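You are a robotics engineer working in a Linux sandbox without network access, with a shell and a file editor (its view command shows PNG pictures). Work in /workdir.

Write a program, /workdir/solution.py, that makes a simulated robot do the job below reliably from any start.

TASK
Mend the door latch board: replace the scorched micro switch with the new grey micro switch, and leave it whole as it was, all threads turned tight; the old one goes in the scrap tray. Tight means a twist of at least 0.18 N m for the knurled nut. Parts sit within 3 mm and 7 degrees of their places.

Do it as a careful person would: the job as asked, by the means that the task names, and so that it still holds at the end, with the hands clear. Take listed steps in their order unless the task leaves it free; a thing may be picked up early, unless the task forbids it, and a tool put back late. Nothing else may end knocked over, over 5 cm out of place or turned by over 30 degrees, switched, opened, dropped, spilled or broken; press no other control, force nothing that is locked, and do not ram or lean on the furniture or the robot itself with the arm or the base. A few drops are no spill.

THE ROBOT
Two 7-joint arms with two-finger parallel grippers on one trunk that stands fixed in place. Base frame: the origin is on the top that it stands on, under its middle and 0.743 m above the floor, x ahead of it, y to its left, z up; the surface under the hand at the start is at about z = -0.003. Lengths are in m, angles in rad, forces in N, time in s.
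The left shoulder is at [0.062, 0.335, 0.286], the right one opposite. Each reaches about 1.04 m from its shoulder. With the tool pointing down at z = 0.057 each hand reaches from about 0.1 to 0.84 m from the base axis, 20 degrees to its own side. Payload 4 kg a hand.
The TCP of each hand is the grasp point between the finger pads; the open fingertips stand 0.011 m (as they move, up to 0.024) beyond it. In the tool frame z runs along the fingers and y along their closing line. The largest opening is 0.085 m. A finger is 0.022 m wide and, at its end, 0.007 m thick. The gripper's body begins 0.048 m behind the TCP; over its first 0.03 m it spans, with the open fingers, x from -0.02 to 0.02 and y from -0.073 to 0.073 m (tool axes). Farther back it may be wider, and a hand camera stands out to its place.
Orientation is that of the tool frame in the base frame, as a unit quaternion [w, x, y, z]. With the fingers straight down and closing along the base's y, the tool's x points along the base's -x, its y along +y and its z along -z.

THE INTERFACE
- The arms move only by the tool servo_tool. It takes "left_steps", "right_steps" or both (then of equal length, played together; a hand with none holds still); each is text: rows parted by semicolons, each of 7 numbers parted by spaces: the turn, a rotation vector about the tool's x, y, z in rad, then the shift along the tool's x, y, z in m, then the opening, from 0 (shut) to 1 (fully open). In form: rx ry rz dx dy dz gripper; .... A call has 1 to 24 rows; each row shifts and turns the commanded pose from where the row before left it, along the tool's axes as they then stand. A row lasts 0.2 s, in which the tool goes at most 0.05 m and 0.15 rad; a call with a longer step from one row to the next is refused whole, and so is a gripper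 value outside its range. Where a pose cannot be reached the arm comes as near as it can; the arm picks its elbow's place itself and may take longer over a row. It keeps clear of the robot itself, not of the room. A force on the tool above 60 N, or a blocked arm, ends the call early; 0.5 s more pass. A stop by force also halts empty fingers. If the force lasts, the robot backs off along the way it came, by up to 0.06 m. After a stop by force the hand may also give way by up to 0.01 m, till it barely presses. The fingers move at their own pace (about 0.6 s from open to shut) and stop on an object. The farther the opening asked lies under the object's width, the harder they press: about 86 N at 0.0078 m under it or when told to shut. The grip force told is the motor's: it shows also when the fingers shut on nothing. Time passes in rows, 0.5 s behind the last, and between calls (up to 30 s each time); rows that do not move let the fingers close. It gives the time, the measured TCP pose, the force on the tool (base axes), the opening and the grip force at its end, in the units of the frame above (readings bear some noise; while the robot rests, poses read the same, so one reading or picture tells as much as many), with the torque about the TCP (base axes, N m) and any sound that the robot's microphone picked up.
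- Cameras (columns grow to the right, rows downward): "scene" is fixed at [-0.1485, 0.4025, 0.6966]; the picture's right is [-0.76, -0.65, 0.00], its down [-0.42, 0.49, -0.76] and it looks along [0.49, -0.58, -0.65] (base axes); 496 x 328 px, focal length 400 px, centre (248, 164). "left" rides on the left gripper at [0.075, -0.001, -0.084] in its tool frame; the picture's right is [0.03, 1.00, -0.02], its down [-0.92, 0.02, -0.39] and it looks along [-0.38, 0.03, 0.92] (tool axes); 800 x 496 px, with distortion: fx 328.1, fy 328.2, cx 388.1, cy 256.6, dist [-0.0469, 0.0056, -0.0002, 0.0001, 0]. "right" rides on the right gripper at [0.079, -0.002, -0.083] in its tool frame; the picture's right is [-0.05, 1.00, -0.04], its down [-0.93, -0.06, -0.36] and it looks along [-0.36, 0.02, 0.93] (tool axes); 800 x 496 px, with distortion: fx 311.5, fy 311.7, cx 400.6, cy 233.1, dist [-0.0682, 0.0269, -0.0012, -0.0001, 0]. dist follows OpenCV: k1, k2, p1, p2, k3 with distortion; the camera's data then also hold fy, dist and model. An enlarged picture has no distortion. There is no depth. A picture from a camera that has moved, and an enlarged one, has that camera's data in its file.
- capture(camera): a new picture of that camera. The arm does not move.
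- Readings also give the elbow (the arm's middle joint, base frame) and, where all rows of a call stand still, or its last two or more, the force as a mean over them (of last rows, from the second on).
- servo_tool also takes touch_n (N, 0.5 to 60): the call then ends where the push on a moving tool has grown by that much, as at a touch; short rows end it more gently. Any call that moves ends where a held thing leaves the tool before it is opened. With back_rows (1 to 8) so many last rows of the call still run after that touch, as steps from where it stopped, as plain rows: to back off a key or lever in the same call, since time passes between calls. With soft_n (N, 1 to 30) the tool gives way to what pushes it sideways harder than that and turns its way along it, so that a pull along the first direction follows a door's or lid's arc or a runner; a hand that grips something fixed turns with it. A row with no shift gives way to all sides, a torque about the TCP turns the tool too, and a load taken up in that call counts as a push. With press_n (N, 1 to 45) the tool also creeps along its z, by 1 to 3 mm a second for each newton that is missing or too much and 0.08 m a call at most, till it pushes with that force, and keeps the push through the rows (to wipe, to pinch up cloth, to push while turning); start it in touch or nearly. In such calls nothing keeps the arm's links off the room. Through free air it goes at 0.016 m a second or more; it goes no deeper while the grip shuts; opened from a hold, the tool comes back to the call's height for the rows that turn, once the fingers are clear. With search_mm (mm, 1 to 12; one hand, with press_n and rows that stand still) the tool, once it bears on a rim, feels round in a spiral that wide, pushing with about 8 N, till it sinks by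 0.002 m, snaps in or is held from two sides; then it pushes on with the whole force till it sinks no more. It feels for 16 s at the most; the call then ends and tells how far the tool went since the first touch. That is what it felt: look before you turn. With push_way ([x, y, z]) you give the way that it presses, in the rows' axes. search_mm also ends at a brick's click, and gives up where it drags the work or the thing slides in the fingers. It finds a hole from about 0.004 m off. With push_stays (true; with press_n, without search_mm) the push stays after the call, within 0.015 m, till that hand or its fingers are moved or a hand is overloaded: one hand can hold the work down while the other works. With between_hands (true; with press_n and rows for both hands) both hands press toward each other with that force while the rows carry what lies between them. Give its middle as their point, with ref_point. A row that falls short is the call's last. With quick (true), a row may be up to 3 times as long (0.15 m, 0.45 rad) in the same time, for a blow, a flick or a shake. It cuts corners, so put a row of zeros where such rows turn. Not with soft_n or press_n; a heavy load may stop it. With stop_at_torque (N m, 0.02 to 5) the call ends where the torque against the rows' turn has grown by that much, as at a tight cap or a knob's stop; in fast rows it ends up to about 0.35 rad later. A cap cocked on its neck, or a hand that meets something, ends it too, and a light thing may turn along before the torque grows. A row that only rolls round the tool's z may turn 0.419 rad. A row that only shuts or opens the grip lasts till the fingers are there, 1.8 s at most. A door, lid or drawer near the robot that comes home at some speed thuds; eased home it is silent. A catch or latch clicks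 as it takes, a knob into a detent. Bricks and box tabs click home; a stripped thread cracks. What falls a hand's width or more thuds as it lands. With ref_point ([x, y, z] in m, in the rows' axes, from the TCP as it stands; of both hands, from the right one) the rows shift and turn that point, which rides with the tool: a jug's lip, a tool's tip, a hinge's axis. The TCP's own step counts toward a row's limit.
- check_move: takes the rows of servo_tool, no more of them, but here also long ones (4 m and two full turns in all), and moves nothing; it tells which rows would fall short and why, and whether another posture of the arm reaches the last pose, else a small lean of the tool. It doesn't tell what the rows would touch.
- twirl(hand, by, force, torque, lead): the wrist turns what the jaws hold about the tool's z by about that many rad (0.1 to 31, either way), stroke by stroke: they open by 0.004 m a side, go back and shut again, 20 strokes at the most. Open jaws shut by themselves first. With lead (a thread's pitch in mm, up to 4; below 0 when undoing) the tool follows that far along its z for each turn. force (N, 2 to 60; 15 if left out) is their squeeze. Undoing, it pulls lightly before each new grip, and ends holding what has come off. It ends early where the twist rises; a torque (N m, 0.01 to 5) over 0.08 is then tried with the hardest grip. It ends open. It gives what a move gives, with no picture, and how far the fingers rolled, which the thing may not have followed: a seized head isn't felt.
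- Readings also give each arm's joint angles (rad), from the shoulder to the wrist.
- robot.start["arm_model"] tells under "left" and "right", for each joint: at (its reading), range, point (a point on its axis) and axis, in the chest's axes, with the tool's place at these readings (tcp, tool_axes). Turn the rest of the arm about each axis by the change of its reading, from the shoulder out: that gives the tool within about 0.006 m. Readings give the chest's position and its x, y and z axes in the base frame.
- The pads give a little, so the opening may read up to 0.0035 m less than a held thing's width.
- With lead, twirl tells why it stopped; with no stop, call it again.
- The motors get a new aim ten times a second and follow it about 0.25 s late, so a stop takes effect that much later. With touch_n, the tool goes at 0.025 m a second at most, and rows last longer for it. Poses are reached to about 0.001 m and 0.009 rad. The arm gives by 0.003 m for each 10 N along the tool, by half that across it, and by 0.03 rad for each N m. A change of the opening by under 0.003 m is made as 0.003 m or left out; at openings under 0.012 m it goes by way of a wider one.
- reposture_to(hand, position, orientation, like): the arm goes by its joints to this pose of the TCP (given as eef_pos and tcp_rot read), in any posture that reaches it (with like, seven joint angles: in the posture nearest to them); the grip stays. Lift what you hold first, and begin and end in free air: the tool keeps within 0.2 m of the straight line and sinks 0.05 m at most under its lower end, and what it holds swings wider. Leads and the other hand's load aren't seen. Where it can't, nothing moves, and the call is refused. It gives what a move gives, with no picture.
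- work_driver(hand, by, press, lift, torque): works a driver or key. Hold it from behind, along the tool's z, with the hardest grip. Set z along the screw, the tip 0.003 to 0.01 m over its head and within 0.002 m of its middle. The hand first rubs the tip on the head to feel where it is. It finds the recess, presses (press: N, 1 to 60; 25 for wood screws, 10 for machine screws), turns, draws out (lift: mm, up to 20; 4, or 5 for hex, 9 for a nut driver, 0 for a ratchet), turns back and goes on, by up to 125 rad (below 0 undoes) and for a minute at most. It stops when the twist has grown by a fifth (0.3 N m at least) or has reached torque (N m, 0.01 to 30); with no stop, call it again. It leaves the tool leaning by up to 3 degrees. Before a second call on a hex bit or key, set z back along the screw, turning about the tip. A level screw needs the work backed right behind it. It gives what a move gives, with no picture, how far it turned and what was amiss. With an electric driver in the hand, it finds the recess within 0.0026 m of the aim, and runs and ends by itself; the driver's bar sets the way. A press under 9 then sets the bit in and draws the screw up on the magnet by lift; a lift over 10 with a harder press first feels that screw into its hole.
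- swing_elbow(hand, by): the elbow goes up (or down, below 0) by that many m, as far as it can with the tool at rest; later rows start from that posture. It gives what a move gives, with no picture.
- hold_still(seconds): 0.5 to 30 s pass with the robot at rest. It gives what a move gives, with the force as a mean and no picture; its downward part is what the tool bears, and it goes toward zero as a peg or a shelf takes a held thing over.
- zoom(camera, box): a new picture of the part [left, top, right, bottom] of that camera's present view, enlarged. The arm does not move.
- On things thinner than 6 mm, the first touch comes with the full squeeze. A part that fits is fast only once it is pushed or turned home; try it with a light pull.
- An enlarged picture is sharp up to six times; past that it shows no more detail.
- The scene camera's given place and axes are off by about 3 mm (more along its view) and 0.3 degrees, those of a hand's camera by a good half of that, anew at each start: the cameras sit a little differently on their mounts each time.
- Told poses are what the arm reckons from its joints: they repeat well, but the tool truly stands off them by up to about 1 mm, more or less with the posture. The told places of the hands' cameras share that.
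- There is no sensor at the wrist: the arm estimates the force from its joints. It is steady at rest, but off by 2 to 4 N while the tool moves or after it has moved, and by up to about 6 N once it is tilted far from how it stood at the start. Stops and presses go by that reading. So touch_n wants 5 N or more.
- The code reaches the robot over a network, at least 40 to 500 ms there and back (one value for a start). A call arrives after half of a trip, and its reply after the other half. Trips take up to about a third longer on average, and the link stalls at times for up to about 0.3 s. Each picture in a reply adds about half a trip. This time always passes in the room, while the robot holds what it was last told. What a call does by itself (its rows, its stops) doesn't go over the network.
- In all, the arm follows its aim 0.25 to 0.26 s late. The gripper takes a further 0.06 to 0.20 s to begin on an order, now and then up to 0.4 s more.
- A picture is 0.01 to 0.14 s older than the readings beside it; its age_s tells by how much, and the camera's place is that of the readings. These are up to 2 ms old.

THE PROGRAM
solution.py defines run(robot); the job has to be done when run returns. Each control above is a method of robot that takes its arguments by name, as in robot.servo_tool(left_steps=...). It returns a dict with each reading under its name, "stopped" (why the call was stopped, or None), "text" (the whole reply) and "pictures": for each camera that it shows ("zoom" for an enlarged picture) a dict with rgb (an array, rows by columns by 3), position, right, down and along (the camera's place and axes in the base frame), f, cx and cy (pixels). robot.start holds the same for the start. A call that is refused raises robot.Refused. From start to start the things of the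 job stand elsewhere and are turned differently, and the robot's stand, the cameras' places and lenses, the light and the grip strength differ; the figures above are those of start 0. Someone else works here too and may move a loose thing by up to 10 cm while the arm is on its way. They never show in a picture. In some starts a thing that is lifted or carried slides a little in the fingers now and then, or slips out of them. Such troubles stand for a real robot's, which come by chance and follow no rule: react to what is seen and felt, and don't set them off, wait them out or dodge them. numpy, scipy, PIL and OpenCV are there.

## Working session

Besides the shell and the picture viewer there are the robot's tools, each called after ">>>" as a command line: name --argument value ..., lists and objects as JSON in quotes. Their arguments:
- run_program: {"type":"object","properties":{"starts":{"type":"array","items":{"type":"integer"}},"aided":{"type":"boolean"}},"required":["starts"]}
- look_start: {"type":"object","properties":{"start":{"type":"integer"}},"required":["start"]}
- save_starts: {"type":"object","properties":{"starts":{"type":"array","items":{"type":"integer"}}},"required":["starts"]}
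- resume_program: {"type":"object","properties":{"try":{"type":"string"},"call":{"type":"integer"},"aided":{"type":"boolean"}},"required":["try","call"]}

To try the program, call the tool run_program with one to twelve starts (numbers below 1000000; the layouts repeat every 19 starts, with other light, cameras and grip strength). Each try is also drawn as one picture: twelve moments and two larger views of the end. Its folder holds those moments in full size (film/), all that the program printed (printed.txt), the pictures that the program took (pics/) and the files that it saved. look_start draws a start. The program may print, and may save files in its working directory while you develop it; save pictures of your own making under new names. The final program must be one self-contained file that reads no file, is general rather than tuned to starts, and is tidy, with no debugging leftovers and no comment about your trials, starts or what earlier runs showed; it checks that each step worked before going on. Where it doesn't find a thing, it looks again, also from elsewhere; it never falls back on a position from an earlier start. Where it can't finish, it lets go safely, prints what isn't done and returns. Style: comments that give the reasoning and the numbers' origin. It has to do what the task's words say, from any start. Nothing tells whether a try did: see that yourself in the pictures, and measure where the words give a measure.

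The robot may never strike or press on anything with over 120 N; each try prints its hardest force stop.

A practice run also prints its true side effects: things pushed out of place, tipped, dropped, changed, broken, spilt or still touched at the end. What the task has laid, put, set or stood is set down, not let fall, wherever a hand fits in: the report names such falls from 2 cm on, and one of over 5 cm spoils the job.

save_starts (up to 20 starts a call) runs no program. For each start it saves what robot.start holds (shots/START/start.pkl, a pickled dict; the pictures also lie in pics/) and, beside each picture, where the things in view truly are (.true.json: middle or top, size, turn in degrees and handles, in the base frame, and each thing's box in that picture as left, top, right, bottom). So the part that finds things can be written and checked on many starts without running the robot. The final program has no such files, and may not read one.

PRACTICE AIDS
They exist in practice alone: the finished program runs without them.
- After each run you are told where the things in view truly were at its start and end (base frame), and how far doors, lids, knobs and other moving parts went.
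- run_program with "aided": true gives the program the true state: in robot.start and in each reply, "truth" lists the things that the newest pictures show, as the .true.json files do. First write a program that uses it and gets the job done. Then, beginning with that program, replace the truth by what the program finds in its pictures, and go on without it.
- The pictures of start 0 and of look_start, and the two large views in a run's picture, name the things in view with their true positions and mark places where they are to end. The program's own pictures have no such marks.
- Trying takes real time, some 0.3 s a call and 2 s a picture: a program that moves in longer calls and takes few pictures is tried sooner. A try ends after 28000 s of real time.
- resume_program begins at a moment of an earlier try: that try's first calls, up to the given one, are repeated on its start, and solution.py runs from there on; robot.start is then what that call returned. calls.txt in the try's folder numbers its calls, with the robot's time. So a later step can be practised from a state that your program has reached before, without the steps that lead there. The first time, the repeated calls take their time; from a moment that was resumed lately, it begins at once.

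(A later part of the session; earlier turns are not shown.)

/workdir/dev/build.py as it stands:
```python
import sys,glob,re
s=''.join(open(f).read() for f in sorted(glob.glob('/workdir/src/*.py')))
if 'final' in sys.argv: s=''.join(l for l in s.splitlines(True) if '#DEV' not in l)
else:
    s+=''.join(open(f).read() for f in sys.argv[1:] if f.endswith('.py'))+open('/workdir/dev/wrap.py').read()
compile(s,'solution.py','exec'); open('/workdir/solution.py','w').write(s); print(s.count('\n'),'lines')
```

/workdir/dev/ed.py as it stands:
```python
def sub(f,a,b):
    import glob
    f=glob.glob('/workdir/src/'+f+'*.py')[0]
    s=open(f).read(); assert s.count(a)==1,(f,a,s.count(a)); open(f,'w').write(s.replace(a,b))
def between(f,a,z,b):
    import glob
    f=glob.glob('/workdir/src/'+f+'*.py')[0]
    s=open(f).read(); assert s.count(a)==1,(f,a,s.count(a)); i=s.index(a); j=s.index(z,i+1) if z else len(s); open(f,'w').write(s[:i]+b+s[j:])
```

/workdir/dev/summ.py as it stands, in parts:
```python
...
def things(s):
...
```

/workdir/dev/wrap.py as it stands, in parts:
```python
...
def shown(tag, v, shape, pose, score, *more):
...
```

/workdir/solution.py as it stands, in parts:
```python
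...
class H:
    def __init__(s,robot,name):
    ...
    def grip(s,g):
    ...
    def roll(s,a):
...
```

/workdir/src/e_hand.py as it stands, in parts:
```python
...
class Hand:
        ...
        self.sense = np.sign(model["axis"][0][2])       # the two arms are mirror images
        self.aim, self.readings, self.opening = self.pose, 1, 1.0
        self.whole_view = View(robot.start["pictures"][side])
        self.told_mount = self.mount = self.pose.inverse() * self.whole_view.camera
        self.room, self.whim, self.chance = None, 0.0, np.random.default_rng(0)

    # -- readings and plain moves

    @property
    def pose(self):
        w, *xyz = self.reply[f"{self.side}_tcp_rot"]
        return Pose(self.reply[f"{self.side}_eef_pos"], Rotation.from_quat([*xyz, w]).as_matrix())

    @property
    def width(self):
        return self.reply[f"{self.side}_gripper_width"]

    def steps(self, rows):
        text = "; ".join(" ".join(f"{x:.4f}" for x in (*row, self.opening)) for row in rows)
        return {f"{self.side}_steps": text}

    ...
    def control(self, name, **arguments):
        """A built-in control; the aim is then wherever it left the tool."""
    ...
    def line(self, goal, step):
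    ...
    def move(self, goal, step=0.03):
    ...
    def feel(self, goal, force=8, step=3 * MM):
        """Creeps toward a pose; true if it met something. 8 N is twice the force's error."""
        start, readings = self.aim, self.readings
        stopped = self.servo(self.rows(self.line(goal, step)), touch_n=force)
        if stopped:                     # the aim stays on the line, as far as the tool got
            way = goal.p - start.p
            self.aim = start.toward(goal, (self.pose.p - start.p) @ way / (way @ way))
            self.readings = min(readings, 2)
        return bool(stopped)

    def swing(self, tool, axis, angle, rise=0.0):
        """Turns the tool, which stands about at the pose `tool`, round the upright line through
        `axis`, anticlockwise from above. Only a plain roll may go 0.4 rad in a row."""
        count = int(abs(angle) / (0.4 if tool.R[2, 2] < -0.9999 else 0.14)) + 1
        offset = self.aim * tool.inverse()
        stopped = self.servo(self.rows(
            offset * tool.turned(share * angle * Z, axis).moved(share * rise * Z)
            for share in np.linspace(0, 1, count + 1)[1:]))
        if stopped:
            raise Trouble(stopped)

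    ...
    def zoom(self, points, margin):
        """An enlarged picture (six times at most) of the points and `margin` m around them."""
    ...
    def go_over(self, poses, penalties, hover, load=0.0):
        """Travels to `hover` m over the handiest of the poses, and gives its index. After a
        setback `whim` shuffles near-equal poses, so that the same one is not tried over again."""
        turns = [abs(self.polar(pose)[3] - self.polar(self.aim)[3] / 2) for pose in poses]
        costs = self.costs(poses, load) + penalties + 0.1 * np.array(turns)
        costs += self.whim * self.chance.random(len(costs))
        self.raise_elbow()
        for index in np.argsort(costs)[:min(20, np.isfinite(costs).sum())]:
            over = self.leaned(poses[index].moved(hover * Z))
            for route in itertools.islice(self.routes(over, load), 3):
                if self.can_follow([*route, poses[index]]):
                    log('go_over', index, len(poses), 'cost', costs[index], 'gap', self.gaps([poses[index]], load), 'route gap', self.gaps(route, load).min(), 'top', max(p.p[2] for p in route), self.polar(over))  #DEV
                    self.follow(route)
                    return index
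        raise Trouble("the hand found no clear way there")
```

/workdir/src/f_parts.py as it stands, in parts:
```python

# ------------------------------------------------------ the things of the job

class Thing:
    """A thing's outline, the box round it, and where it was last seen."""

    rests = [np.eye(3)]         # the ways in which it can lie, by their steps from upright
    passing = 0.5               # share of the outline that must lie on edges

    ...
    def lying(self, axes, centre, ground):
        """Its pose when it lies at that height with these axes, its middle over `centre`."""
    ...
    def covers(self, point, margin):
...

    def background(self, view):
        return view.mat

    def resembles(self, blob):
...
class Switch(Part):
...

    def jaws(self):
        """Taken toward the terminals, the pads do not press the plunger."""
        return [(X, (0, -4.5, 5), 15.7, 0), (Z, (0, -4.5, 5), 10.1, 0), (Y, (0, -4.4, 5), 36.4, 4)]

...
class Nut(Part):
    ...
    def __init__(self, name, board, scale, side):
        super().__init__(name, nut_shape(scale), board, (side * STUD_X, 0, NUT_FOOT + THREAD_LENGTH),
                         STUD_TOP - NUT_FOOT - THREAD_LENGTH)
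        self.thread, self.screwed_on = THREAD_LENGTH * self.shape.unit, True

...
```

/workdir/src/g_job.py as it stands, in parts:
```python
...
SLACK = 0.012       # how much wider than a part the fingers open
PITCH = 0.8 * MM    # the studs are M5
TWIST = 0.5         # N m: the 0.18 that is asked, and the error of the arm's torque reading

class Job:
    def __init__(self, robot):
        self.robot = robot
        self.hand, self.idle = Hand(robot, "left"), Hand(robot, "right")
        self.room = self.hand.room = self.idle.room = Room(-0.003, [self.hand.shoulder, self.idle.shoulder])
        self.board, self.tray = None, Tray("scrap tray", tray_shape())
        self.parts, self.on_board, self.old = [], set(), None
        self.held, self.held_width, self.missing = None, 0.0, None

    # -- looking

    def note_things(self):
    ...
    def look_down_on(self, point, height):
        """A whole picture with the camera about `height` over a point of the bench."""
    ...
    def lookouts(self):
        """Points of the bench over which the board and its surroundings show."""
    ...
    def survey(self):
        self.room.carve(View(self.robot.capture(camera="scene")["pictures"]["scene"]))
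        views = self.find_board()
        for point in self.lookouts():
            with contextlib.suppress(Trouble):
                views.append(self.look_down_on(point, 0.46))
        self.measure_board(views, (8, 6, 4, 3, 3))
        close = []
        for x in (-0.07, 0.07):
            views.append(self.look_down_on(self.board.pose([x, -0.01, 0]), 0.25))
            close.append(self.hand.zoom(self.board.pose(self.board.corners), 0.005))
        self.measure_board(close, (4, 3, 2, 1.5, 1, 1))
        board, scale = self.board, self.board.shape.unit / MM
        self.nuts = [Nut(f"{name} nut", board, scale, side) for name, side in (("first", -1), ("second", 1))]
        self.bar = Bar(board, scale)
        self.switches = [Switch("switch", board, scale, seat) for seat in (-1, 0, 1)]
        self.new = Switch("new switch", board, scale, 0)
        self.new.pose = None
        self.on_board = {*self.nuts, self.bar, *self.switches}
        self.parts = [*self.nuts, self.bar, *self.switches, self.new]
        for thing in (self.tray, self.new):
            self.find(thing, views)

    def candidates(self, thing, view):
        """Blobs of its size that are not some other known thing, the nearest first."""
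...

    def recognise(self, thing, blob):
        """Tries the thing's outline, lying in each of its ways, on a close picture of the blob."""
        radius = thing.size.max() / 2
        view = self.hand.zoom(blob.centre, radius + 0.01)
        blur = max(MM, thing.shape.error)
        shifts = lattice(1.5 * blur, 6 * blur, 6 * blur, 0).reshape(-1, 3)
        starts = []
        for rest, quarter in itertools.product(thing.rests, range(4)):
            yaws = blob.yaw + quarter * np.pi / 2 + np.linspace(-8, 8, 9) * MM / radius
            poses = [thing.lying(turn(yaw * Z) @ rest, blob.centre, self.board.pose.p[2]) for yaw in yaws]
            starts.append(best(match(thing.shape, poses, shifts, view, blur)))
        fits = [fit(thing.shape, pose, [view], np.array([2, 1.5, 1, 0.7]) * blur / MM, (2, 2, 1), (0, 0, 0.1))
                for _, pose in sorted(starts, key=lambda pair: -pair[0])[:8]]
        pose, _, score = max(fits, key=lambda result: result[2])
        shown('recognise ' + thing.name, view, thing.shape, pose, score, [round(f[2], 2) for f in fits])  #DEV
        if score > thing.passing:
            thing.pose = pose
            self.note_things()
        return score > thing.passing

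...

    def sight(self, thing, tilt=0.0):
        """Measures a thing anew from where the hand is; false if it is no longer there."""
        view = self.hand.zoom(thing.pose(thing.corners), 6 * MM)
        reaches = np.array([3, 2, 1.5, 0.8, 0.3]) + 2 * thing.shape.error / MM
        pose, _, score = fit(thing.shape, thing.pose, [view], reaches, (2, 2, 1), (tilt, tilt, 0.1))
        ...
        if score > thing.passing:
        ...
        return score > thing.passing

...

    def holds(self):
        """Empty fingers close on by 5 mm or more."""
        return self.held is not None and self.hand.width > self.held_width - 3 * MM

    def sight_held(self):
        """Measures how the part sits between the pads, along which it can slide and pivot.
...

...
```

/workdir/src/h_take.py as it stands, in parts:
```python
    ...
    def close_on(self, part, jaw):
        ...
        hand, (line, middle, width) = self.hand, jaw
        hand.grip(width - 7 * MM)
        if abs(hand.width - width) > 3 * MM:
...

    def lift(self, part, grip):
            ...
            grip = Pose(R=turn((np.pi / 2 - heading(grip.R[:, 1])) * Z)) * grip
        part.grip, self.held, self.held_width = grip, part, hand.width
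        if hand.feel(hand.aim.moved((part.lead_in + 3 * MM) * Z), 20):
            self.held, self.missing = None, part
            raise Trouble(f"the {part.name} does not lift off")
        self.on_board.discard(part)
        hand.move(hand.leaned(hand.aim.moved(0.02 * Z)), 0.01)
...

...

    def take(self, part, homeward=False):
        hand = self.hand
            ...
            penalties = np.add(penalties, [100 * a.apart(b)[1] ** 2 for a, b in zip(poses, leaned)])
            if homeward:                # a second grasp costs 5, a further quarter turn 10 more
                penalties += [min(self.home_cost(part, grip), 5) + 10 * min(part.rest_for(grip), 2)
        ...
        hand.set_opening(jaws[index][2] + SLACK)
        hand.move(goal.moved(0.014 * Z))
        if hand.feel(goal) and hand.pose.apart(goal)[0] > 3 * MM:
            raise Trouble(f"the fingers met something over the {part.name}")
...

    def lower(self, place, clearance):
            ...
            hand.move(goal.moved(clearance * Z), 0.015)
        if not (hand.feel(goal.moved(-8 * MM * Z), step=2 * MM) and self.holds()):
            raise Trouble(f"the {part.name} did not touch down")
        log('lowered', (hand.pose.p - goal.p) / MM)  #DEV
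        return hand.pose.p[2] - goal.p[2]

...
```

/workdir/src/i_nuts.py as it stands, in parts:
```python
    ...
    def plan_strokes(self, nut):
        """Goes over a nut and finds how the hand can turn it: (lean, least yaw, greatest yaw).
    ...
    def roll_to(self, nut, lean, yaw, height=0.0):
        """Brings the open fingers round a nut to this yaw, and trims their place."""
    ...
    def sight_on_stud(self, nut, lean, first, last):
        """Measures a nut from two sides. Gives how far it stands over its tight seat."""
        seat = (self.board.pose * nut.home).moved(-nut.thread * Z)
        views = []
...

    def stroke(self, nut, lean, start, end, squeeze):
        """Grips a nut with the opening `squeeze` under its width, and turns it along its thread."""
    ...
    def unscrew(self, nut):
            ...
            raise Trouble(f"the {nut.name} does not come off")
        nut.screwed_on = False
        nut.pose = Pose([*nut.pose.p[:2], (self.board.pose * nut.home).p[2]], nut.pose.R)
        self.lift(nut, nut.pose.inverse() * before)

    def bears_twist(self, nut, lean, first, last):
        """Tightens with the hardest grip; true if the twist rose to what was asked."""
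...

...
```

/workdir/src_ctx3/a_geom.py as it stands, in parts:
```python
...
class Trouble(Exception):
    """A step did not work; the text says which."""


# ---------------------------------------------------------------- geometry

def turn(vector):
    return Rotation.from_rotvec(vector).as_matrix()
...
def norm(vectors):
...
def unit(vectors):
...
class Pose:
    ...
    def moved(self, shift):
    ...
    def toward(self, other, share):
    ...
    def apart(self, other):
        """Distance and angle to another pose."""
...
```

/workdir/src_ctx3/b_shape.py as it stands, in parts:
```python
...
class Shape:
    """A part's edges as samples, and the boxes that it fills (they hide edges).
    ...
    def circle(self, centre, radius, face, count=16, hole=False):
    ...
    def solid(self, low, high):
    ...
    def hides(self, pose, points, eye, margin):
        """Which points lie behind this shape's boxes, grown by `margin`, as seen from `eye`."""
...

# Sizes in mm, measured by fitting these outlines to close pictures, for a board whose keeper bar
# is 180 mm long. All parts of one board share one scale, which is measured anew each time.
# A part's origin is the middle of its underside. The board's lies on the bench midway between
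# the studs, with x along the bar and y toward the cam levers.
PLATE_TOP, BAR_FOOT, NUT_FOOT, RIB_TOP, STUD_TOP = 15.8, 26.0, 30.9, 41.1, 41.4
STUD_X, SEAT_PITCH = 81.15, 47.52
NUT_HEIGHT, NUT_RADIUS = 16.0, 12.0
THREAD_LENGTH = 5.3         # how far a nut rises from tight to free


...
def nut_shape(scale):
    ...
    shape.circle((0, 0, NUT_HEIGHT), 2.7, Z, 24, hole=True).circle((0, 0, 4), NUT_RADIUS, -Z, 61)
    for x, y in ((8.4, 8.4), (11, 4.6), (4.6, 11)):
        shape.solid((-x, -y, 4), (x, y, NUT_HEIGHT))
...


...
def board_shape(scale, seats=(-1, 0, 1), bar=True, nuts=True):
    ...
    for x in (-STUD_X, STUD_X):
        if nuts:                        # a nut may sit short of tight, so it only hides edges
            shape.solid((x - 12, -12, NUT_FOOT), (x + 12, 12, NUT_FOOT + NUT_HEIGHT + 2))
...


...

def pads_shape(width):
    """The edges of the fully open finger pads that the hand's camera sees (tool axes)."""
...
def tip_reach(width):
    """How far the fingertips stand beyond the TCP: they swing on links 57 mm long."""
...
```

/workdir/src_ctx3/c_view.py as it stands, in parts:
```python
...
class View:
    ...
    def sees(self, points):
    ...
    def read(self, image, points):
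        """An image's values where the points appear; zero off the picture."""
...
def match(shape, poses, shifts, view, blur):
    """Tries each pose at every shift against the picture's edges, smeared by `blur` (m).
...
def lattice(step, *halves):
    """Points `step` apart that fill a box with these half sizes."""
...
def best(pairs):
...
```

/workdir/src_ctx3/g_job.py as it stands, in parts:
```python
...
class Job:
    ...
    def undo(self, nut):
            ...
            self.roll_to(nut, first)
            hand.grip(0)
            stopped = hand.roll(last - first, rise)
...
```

View /workdir/dev/m.png

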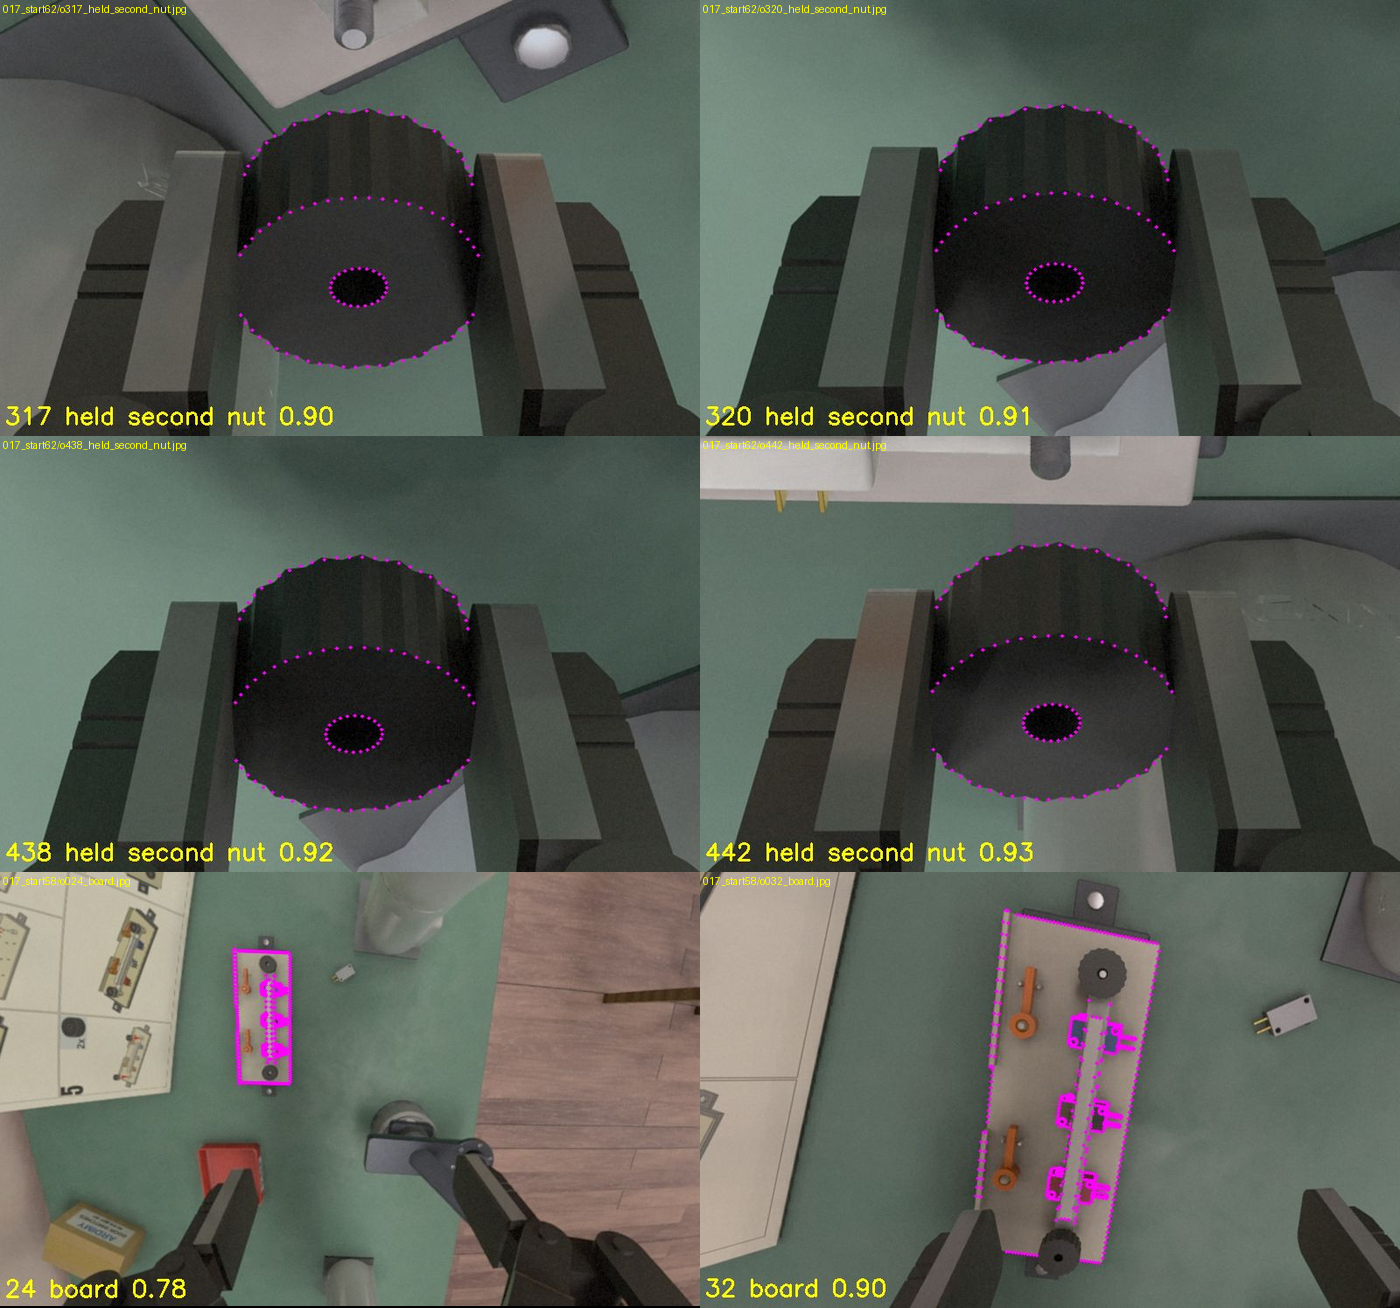

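```bash
cd /workdir && python3 - <<'EOF'
exec(open('/workdir/dev/ed.py').read())
# shapes
sub('b',"THREAD_LENGTH = 5.3         # how far a nut rises from tight to free\n","")
sub('b',"\n\n\n\n# Sizes in mm","\n\n\n# Sizes in mm")
sub('b','''    for x, y in ((8.4, 8.4), (11, 4.6), (4.6, 11)):''','''    shape.circle((0, 0, 0), 2.7, -Z, 24, hole=True).circle((0, 0, 0), 7, -Z, 36)       # its boss
    for x, y in ((8.4, 8.4), (11, 4.6), (4.6, 11)):''')
between('b','''        if nuts:                        # a nut may''','def pads_shape','''        shape.solid((x - 5.5, -5.5, 0), (x + 5.5, 5.5, BAR_FOOT - 1))       # a stud on its pillar
        shape.solid((x - 2, -2, 0), (x + 2, 2, STUD_TOP))
        if nuts:                        # a nut may sit short of tight, so it only hides edges
            shape.solid((x - 12, -12, NUT_FOOT), (x + 12, 12, NUT_FOOT + NUT_HEIGHT + 2))
        else:
            shape.circle((x, 0, STUD_TOP), 1.5, Z, 24, hole=True)
    for x in (-34.5, 59):                                                   # cam levers
        shape.solid((x - 19, 33, 0), (x + 19, 47, 26))
    return shape.solid((-103.7, -27.7, 0), (103.7, 56.1, 15.3))


def tray_shape():
    shape = Shape(error=2)
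    corners = np.array([(-57.5, -47.5, 26.5), (57.5, -47.5, 26.5), (57.5, 47.5, 26.5), (-57.5, 47.5, 26.5)])
    for a, b in zip(corners, np.roll(corners, 1, axis=0)):
        shape.line(a, b, Z, Z, 4).solid(np.minimum(a, b) - [2, 2, 26], np.maximum(a, b) + [2, 2, 0])
    return shape


''')
# parts
between('f','''        super().__init__(name, nut_shape(scale), board''','''
    def jaws(self):
        level''','''        foot = NUT_FOOT + THREAD / (scale * MM)         # its home is at the top of the thread
        super().__init__(name, nut_shape(scale), board, (side * STUD_X, 0, foot), STUD_TOP - foot)
        self.screwed_on = True
''')
sub('f','''things of the job

''','''things of the job

PITCH = 0.8 * MM            # the studs are M5
THREAD = 6.5 * PITCH        # how far a nut rises from tight to free


''')
sub('f','''    def background(self, view):
        return view.mat
''','''    def overhangs(self, points):
        """Which points lie in or under the thing."""
        return self.shape.hides(self.pose, points, points.mean(0) + Z, 0.5 * MM)

    def background(self, view):
        return view.mat
''')
between('g',"PITCH = 0.8","\n\nclass Job","")
# looking
between('g','    def recognise(self','    def sight(self','''    def outlines_at(self, thing, centre, reach, yaw, sway, tilt):
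        """Tries the thing's outline on a close picture: up to `reach` from a point, lying in each
        of its ways, turned within `sway` of `yaw` or of its right angles. Gives the picture and
        the best fits as (score, pose), without those that are some other part."""
        radius, blur = thing.size.max() / 2, max(MM, thing.shape.error)
        ground = self.board.pose.p[2] + PLATE_TOP * self.board.shape.unit * self.board.covers(centre, 0)
        view = self.hand.zoom([*centre[:2], ground], radius + reach + 0.004)
        others = [part.pose(part.middle) for part in self.parts if part is not thing and part.pose]
        shifts = lattice(1.5 * blur, reach, reach, 0).reshape(-1, 3)
        shifts = shifts[[all(norm((centre + shift - other)[:2]) > 4 * MM for other in others)
                         for shift in shifts]]
        starts = []
        for rest, quarter in itertools.product(thing.rests, range(4)):
            yaws = yaw + quarter * np.pi / 2 + lattice(2 * blur / radius, sway)[:, 0]
            poses = [thing.lying(turn(angle * Z) @ rest, centre, ground) for angle in yaws]
            starts.append(best(match(thing.shape, poses, shifts, view, blur)))
        fits = [fit(thing.shape, pose, [view], np.array([2, 2, 1.5, 1, 0.7]) * blur / MM, (2, 2, 1),
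                    (tilt, tilt, 0.1)) for _, pose in sorted(starts, key=lambda pair: -pair[0])[:10]]
        return view, [(score, pose) for pose, _, score in fits]

    def recognise(self, thing, blob):
        """Whether a patch on the mat is the thing; its pose is then noted."""
        view, fits = self.outlines_at(thing, blob.centre, 6 * max(MM, thing.shape.error), blob.yaw,
                                      16 * MM / thing.size.max(), 0)
        score, pose = best(fits)
        shown('recognise ' + thing.name, view, thing.shape, pose, score, [round(f[0], 2) for f in fits])  #DEV
        if score > thing.passing + 0.1:
            thing.pose = pose
        return score > thing.passing + 0.1

    def comb(self, part, around):
        """A part that lies on or against something makes no patch of its own, and may lie aslant.
        Its outline is tried all round a point; a second picture then settles height and slant."""
        whole = self.look_down_on(around, 0.26)
        reach = max(0.03, part.size.max() / 3)
        tile = lattice(5 * MM, reach, reach, 0)
        spots = around + lattice(2 * reach, 0.12, 0.12, 0).reshape(-1, 3)
        for spot in sorted(spots, key=lambda spot: norm(spot - around)):
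            if (whole.sees(spot + tile) & (whole.read(whole.mat, spot + tile) == 0)).sum() < 6:
                continue
            first, fits = self.outlines_at(part, spot, reach, 0, np.pi / 4, 0.25)
            score, pose = best(fits)
            shown('comb ' + part.name, first, part.shape, pose, score, [round(f[0], 2) for f in fits])  #DEV
            if score < 0.45:
                continue
            place = np.array([*pose.p[:2], around[2]])
            self.look_down_on(place + 0.08 * unit((place - first.camera.p) * [1, 1, 0]), 0.22)
            second = self.hand.zoom(pose(part.corners), 0.015)
            along_ray = lattice(MM, 0.025) * unit(first.camera.p - pose.p)
            starts = match(part.shape, [pose for _, pose in fits], along_ray, second, MM)
            fits = [fit(part.shape, pose, [first, second], (3, 2, 2, 1.5, 1, 0.7), (2, 2, 4), (0.2, 0.2, 0.1))
                    for _, pose in starts]
            pose, _, score = max(fits, key=lambda result: result[2])
            shown('comb2 ' + part.name, second, part.shape, pose, score, [round(f[2], 2) for f in fits])  #DEV
            if score > 0.6:
                part.pose = pose
                return True
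            self.look_down_on(around, 0.26)
        return False

    def find(self, thing, views=()):
        """Looks where the thing was, then from over the whole bench, and closely at each hint."""
        self.on_board.discard(thing)
        stops = [(point, 0.46) for point in (*self.lookouts(), *self.board.pose(
            [(-0.3, -0.2, 0), (0, -0.2, 0), (0.3, -0.2, 0)]))]
        hints, visited = [b.centre for view in views for b in self.candidates(thing, view)], []
        if thing.pose:
            hints.append(np.array([*thing.pose.p[:2], self.board.pose.p[2]]))
        combed = not (isinstance(thing, Part) and thing.pose)
        while stops or hints:
            # The place that most views agree on comes first.
            hints.sort(key=lambda a, hints=tuple(hints): sum(norm(a - b) < 0.02 for b in hints))
            point, height = (hints[-1], 0.3) if hints else stops.pop(0)
            visited += hints[-1:]
            with contextlib.suppress(NoWay):
                seen = self.candidates(thing, self.look_down_on(point, height))[:4]
                if (any(norm(blob.centre - point) < 0.2 and self.recognise(thing, blob) for blob in seen)
                        or not combed and self.comb(thing, point)):
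                    return self.note_things()
                hints += [blob.centre for blob in seen]
            combed = True
            hints = [a for a in hints if all(norm(a - b) > 0.04 for b in visited)
                     and norm(a - self.board.pose.p) < 0.5 and len(visited) < 6]
        if not (isinstance(thing, Part) and self.comb(thing, self.board.pose.p)):
            raise Trouble(f"the {thing.name} was not found")
        return self.note_things()

''')
sub('g','''            with contextlib.suppress(Trouble):
                views.append(self.look_down_on(point, 0.46))''','''            with contextlib.suppress(NoWay):
                views.append(self.look_down_on(point, 0.46))''')
sub('g','''        board, scale = self.board, self.board.shape.unit / MM
        self.nuts =''','''        board, scale = self.board, self.board.shape.unit / MM
        board.shape = board_shape(scale, seats=(), bar=False, nuts=False)
        self.nuts =''')
sub('a','''the text says which."""
''','''the text says which."""


class NoWay(Trouble):
    """The hand cannot get there; nothing has moved."""
''')
sub('e','raise Trouble("the hand found no clear way there")','raise NoWay("the hand found no clear way there")')
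between('e','''        if stopped:                     # the aim stays on the line''','    def swing','''        way = goal.p - start.p
        share = (self.pose.p - start.p) @ way / (way @ way)
        met = bool(stopped) or (1 - share) * norm(way) > 4 * MM
        if met:                         # the aim stays on the line, as far as the tool got
            self.aim, self.readings = start.toward(goal, share), min(readings, 2)
        return met

''')
between('g','    def holds(self','    def sight_held','''    def holds(self):
        """The thinnest thing that is gripped, the bar's rib, reads 7 mm."""
        return self.held is not None and self.hand.width > 4 * MM and self.hand.squeeze > 5

''')
sub('g',"self.held, self.held_width, self.missing = None, 0.0, None","self.held = self.missing = None")
sub('e','''    def steps(self, rows):''','''    @property
    def squeeze(self):
        return self.reply[f"{self.side}_grasp_force"]

    def steps(self, rows):''')
# taking
sub('h',"hand.grip(width - 7 * MM)","hand.grip(0)")
sub('h','''        part.grip, self.held, self.held_width = grip, part, hand.width
        if hand.feel(hand.aim.moved((part.lead_in + 3 * MM) * Z), 20):
            self.held, self.missing = None, part
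            raise Trouble(f"the {part.name} does not lift off")
''','''        if hand.feel(hand.aim.moved((part.lead_in + 3 * MM) * Z), 20):
            raise Trouble(f"the {part.name} does not lift off")
        part.grip, self.held, self.missing = grip, part, None
''')
sub('h','''    def take(self, part, homeward=False):''','''    def crowding(self, part, tool, width):
        """How many of 18 points under the open fingertips would meet other things."""
        across = [side * (width / 2 + y * MM) for side in (-1, 1) for y in (3, 8, 12)]
        tips = tool([(x * MM, y, tip_reach(width) - MM) for x in (-9, 0, 9) for y in across])
        return sum(thing.overhangs(tips).sum() for thing in (self.board, self.tray, *self.parts)
                   if thing is not part)

    def take(self, part, homeward=False):
        """Picks a part up, if `homeward` by a grasp with which it can be put in."""''')
sub('h','''            if homeward:   ''','''            penalties += [2 * self.crowding(part, pose, jaw[2]) for pose, jaw in zip(poses, jaws)]
            if homeward:   ''')
sub('h','''        hand.move(goal.moved(0.014 * Z))
        if hand.feel(goal) and hand.pose.apart(goal)[0] > 3 * MM:''','''        hand.move(goal.moved(0.02 * Z))
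        self.missing = part
        if hand.feel(goal) and hand.pose.apart(goal)[0] > 5 * MM:''')
sub('h','''        if not (hand.feel(goal.moved(-8 * MM * Z), step=2 * MM) and self.holds()):
            raise Trouble(f"the {part.name} did not touch down")
''','''        hand.feel(goal.moved(-8 * MM * Z), step=2 * MM)
        if not self.holds():
            raise Trouble(f"the {part.name} slipped out of the fingers")
''')
# nuts
s=open('/workdir/src/i_nuts.py').read().replace('nut.thread','THREAD'); open('/workdir/src/i_nuts.py','w').write(s)
sub('i',"        nut.screwed_on = False\n","        nut.screwed_on, self.missing = False, nut\n")
sub('i',"if count * rise > THREAD + 0.3 * MM:","if count * rise > THREAD + PITCH / 2:")
between('i','    def bears_twist',None,'''    def bears_twist(self, nut, lean, first, last, twist):
        """Tightens with the hardest grip; true if the arm felt that twist (N m)."""
        by = min(1.5, last - first)
        self.roll_to(nut, lean, (first + last + by) / 2)
        stopped = self.hand.control("twirl", by=by, torque=twist, lead=PITCH / MM)
        return "torque asked" in (stopped or "")

    def tighten(self, nut):
        """Runs a nut down with a light grip, which slips at about 0.2 N m once it is seated and so
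        cannot harm the thread. The arm's torque reading errs by about as much as the 0.18 N m
        that the task asks. So far more is asked, twice, and in between the nut gets a hard turn
        of 0.6 rad, which by itself adds 0.2 N m (a seated nut stiffens by 0.35 N m a rad).
        Weak fingers slip before the first twist is reached; the later rounds ask less."""
        hand = self.hand
        plan = lean, first, last = self.plan_strokes(nut)
        self.sight_on_stud(nut, *plan)
        for turns, twist in ((THREAD / PITCH + 0.5, 0.5), (1, 0.4), (2, 0.35), (3, 0.3)):
            for _ in range(int(turns * 2 * np.pi / (last - first)) + 1):
                self.stroke(nut, lean, last, first, 3 * MM)
                hand.grip(nut.size[0] + 0.008)
            if self.bears_twist(nut, *plan, twist):
                self.stroke(nut, lean, (first + last) / 2 + 0.3, (first + last) / 2 - 0.3, 0.01)
                hand.grip(nut.size[0] + 0.008)
                if self.bears_twist(nut, *plan, twist):
                    break
        else:
            raise Trouble(f"the {nut.name} does not get tight")
        if self.sight_on_stud(nut, *plan) > THREAD / 2:
            raise Trouble(f"the {nut.name} sticks short of its seat")
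''')
EOF
python3 dev/build.py; cat > dev/names.py <<'EOF'
import ast,builtins,sys
t=ast.parse(open('/workdir/solution.py').read()); d=set(dir(builtins)); u=set(); at=set(); ad=set()
for n in ast.walk(t):
    if isinstance(n,ast.Name): (u if isinstance(n.ctx,ast.Load) else d).add(n.id)
    elif isinstance(n,(ast.FunctionDef,ast.ClassDef)): d.add(n.name); ad.add(n.name)
    elif isinstance(n,ast.arg): d.add(n.arg)
    elif isinstance(n,ast.alias): d.add(n.asname or n.name)
    elif isinstance(n,ast.ExceptHandler) and n.name: d.add(n.name)
    elif isinstance(n,ast.Attribute):
        if isinstance(n.ctx,ast.Store): ad.add(n.attr)
        else: at.add((n.attr, isinstance(n.value,ast.Name) and n.value.id in('self','hand','part','nut','thing','room','view','job')))
print('undefined',u-d,'attrs',{a for a,o in at if o}-ad-d,'unused',(d|ad)-u-{a for a,o in at}-set(dir(builtins)))
EOF
python3 dev/names.py
```

```text
1677 lines
undefined set() attrs set() unused {'__getattr__', '_', '__call__', 'n', '__mul__'}
```

```bash
cd /workdir && python3 dev/build.py && python3 dev/names.py && grep -c "def comb" solution.py && ls runs | tail -3
```

```text
1677 lines
undefined set() attrs set() unused {'__call__', '_', '__getattr__', 'n', '__mul__'}
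1
017_start63
017_start71
018_start58
```

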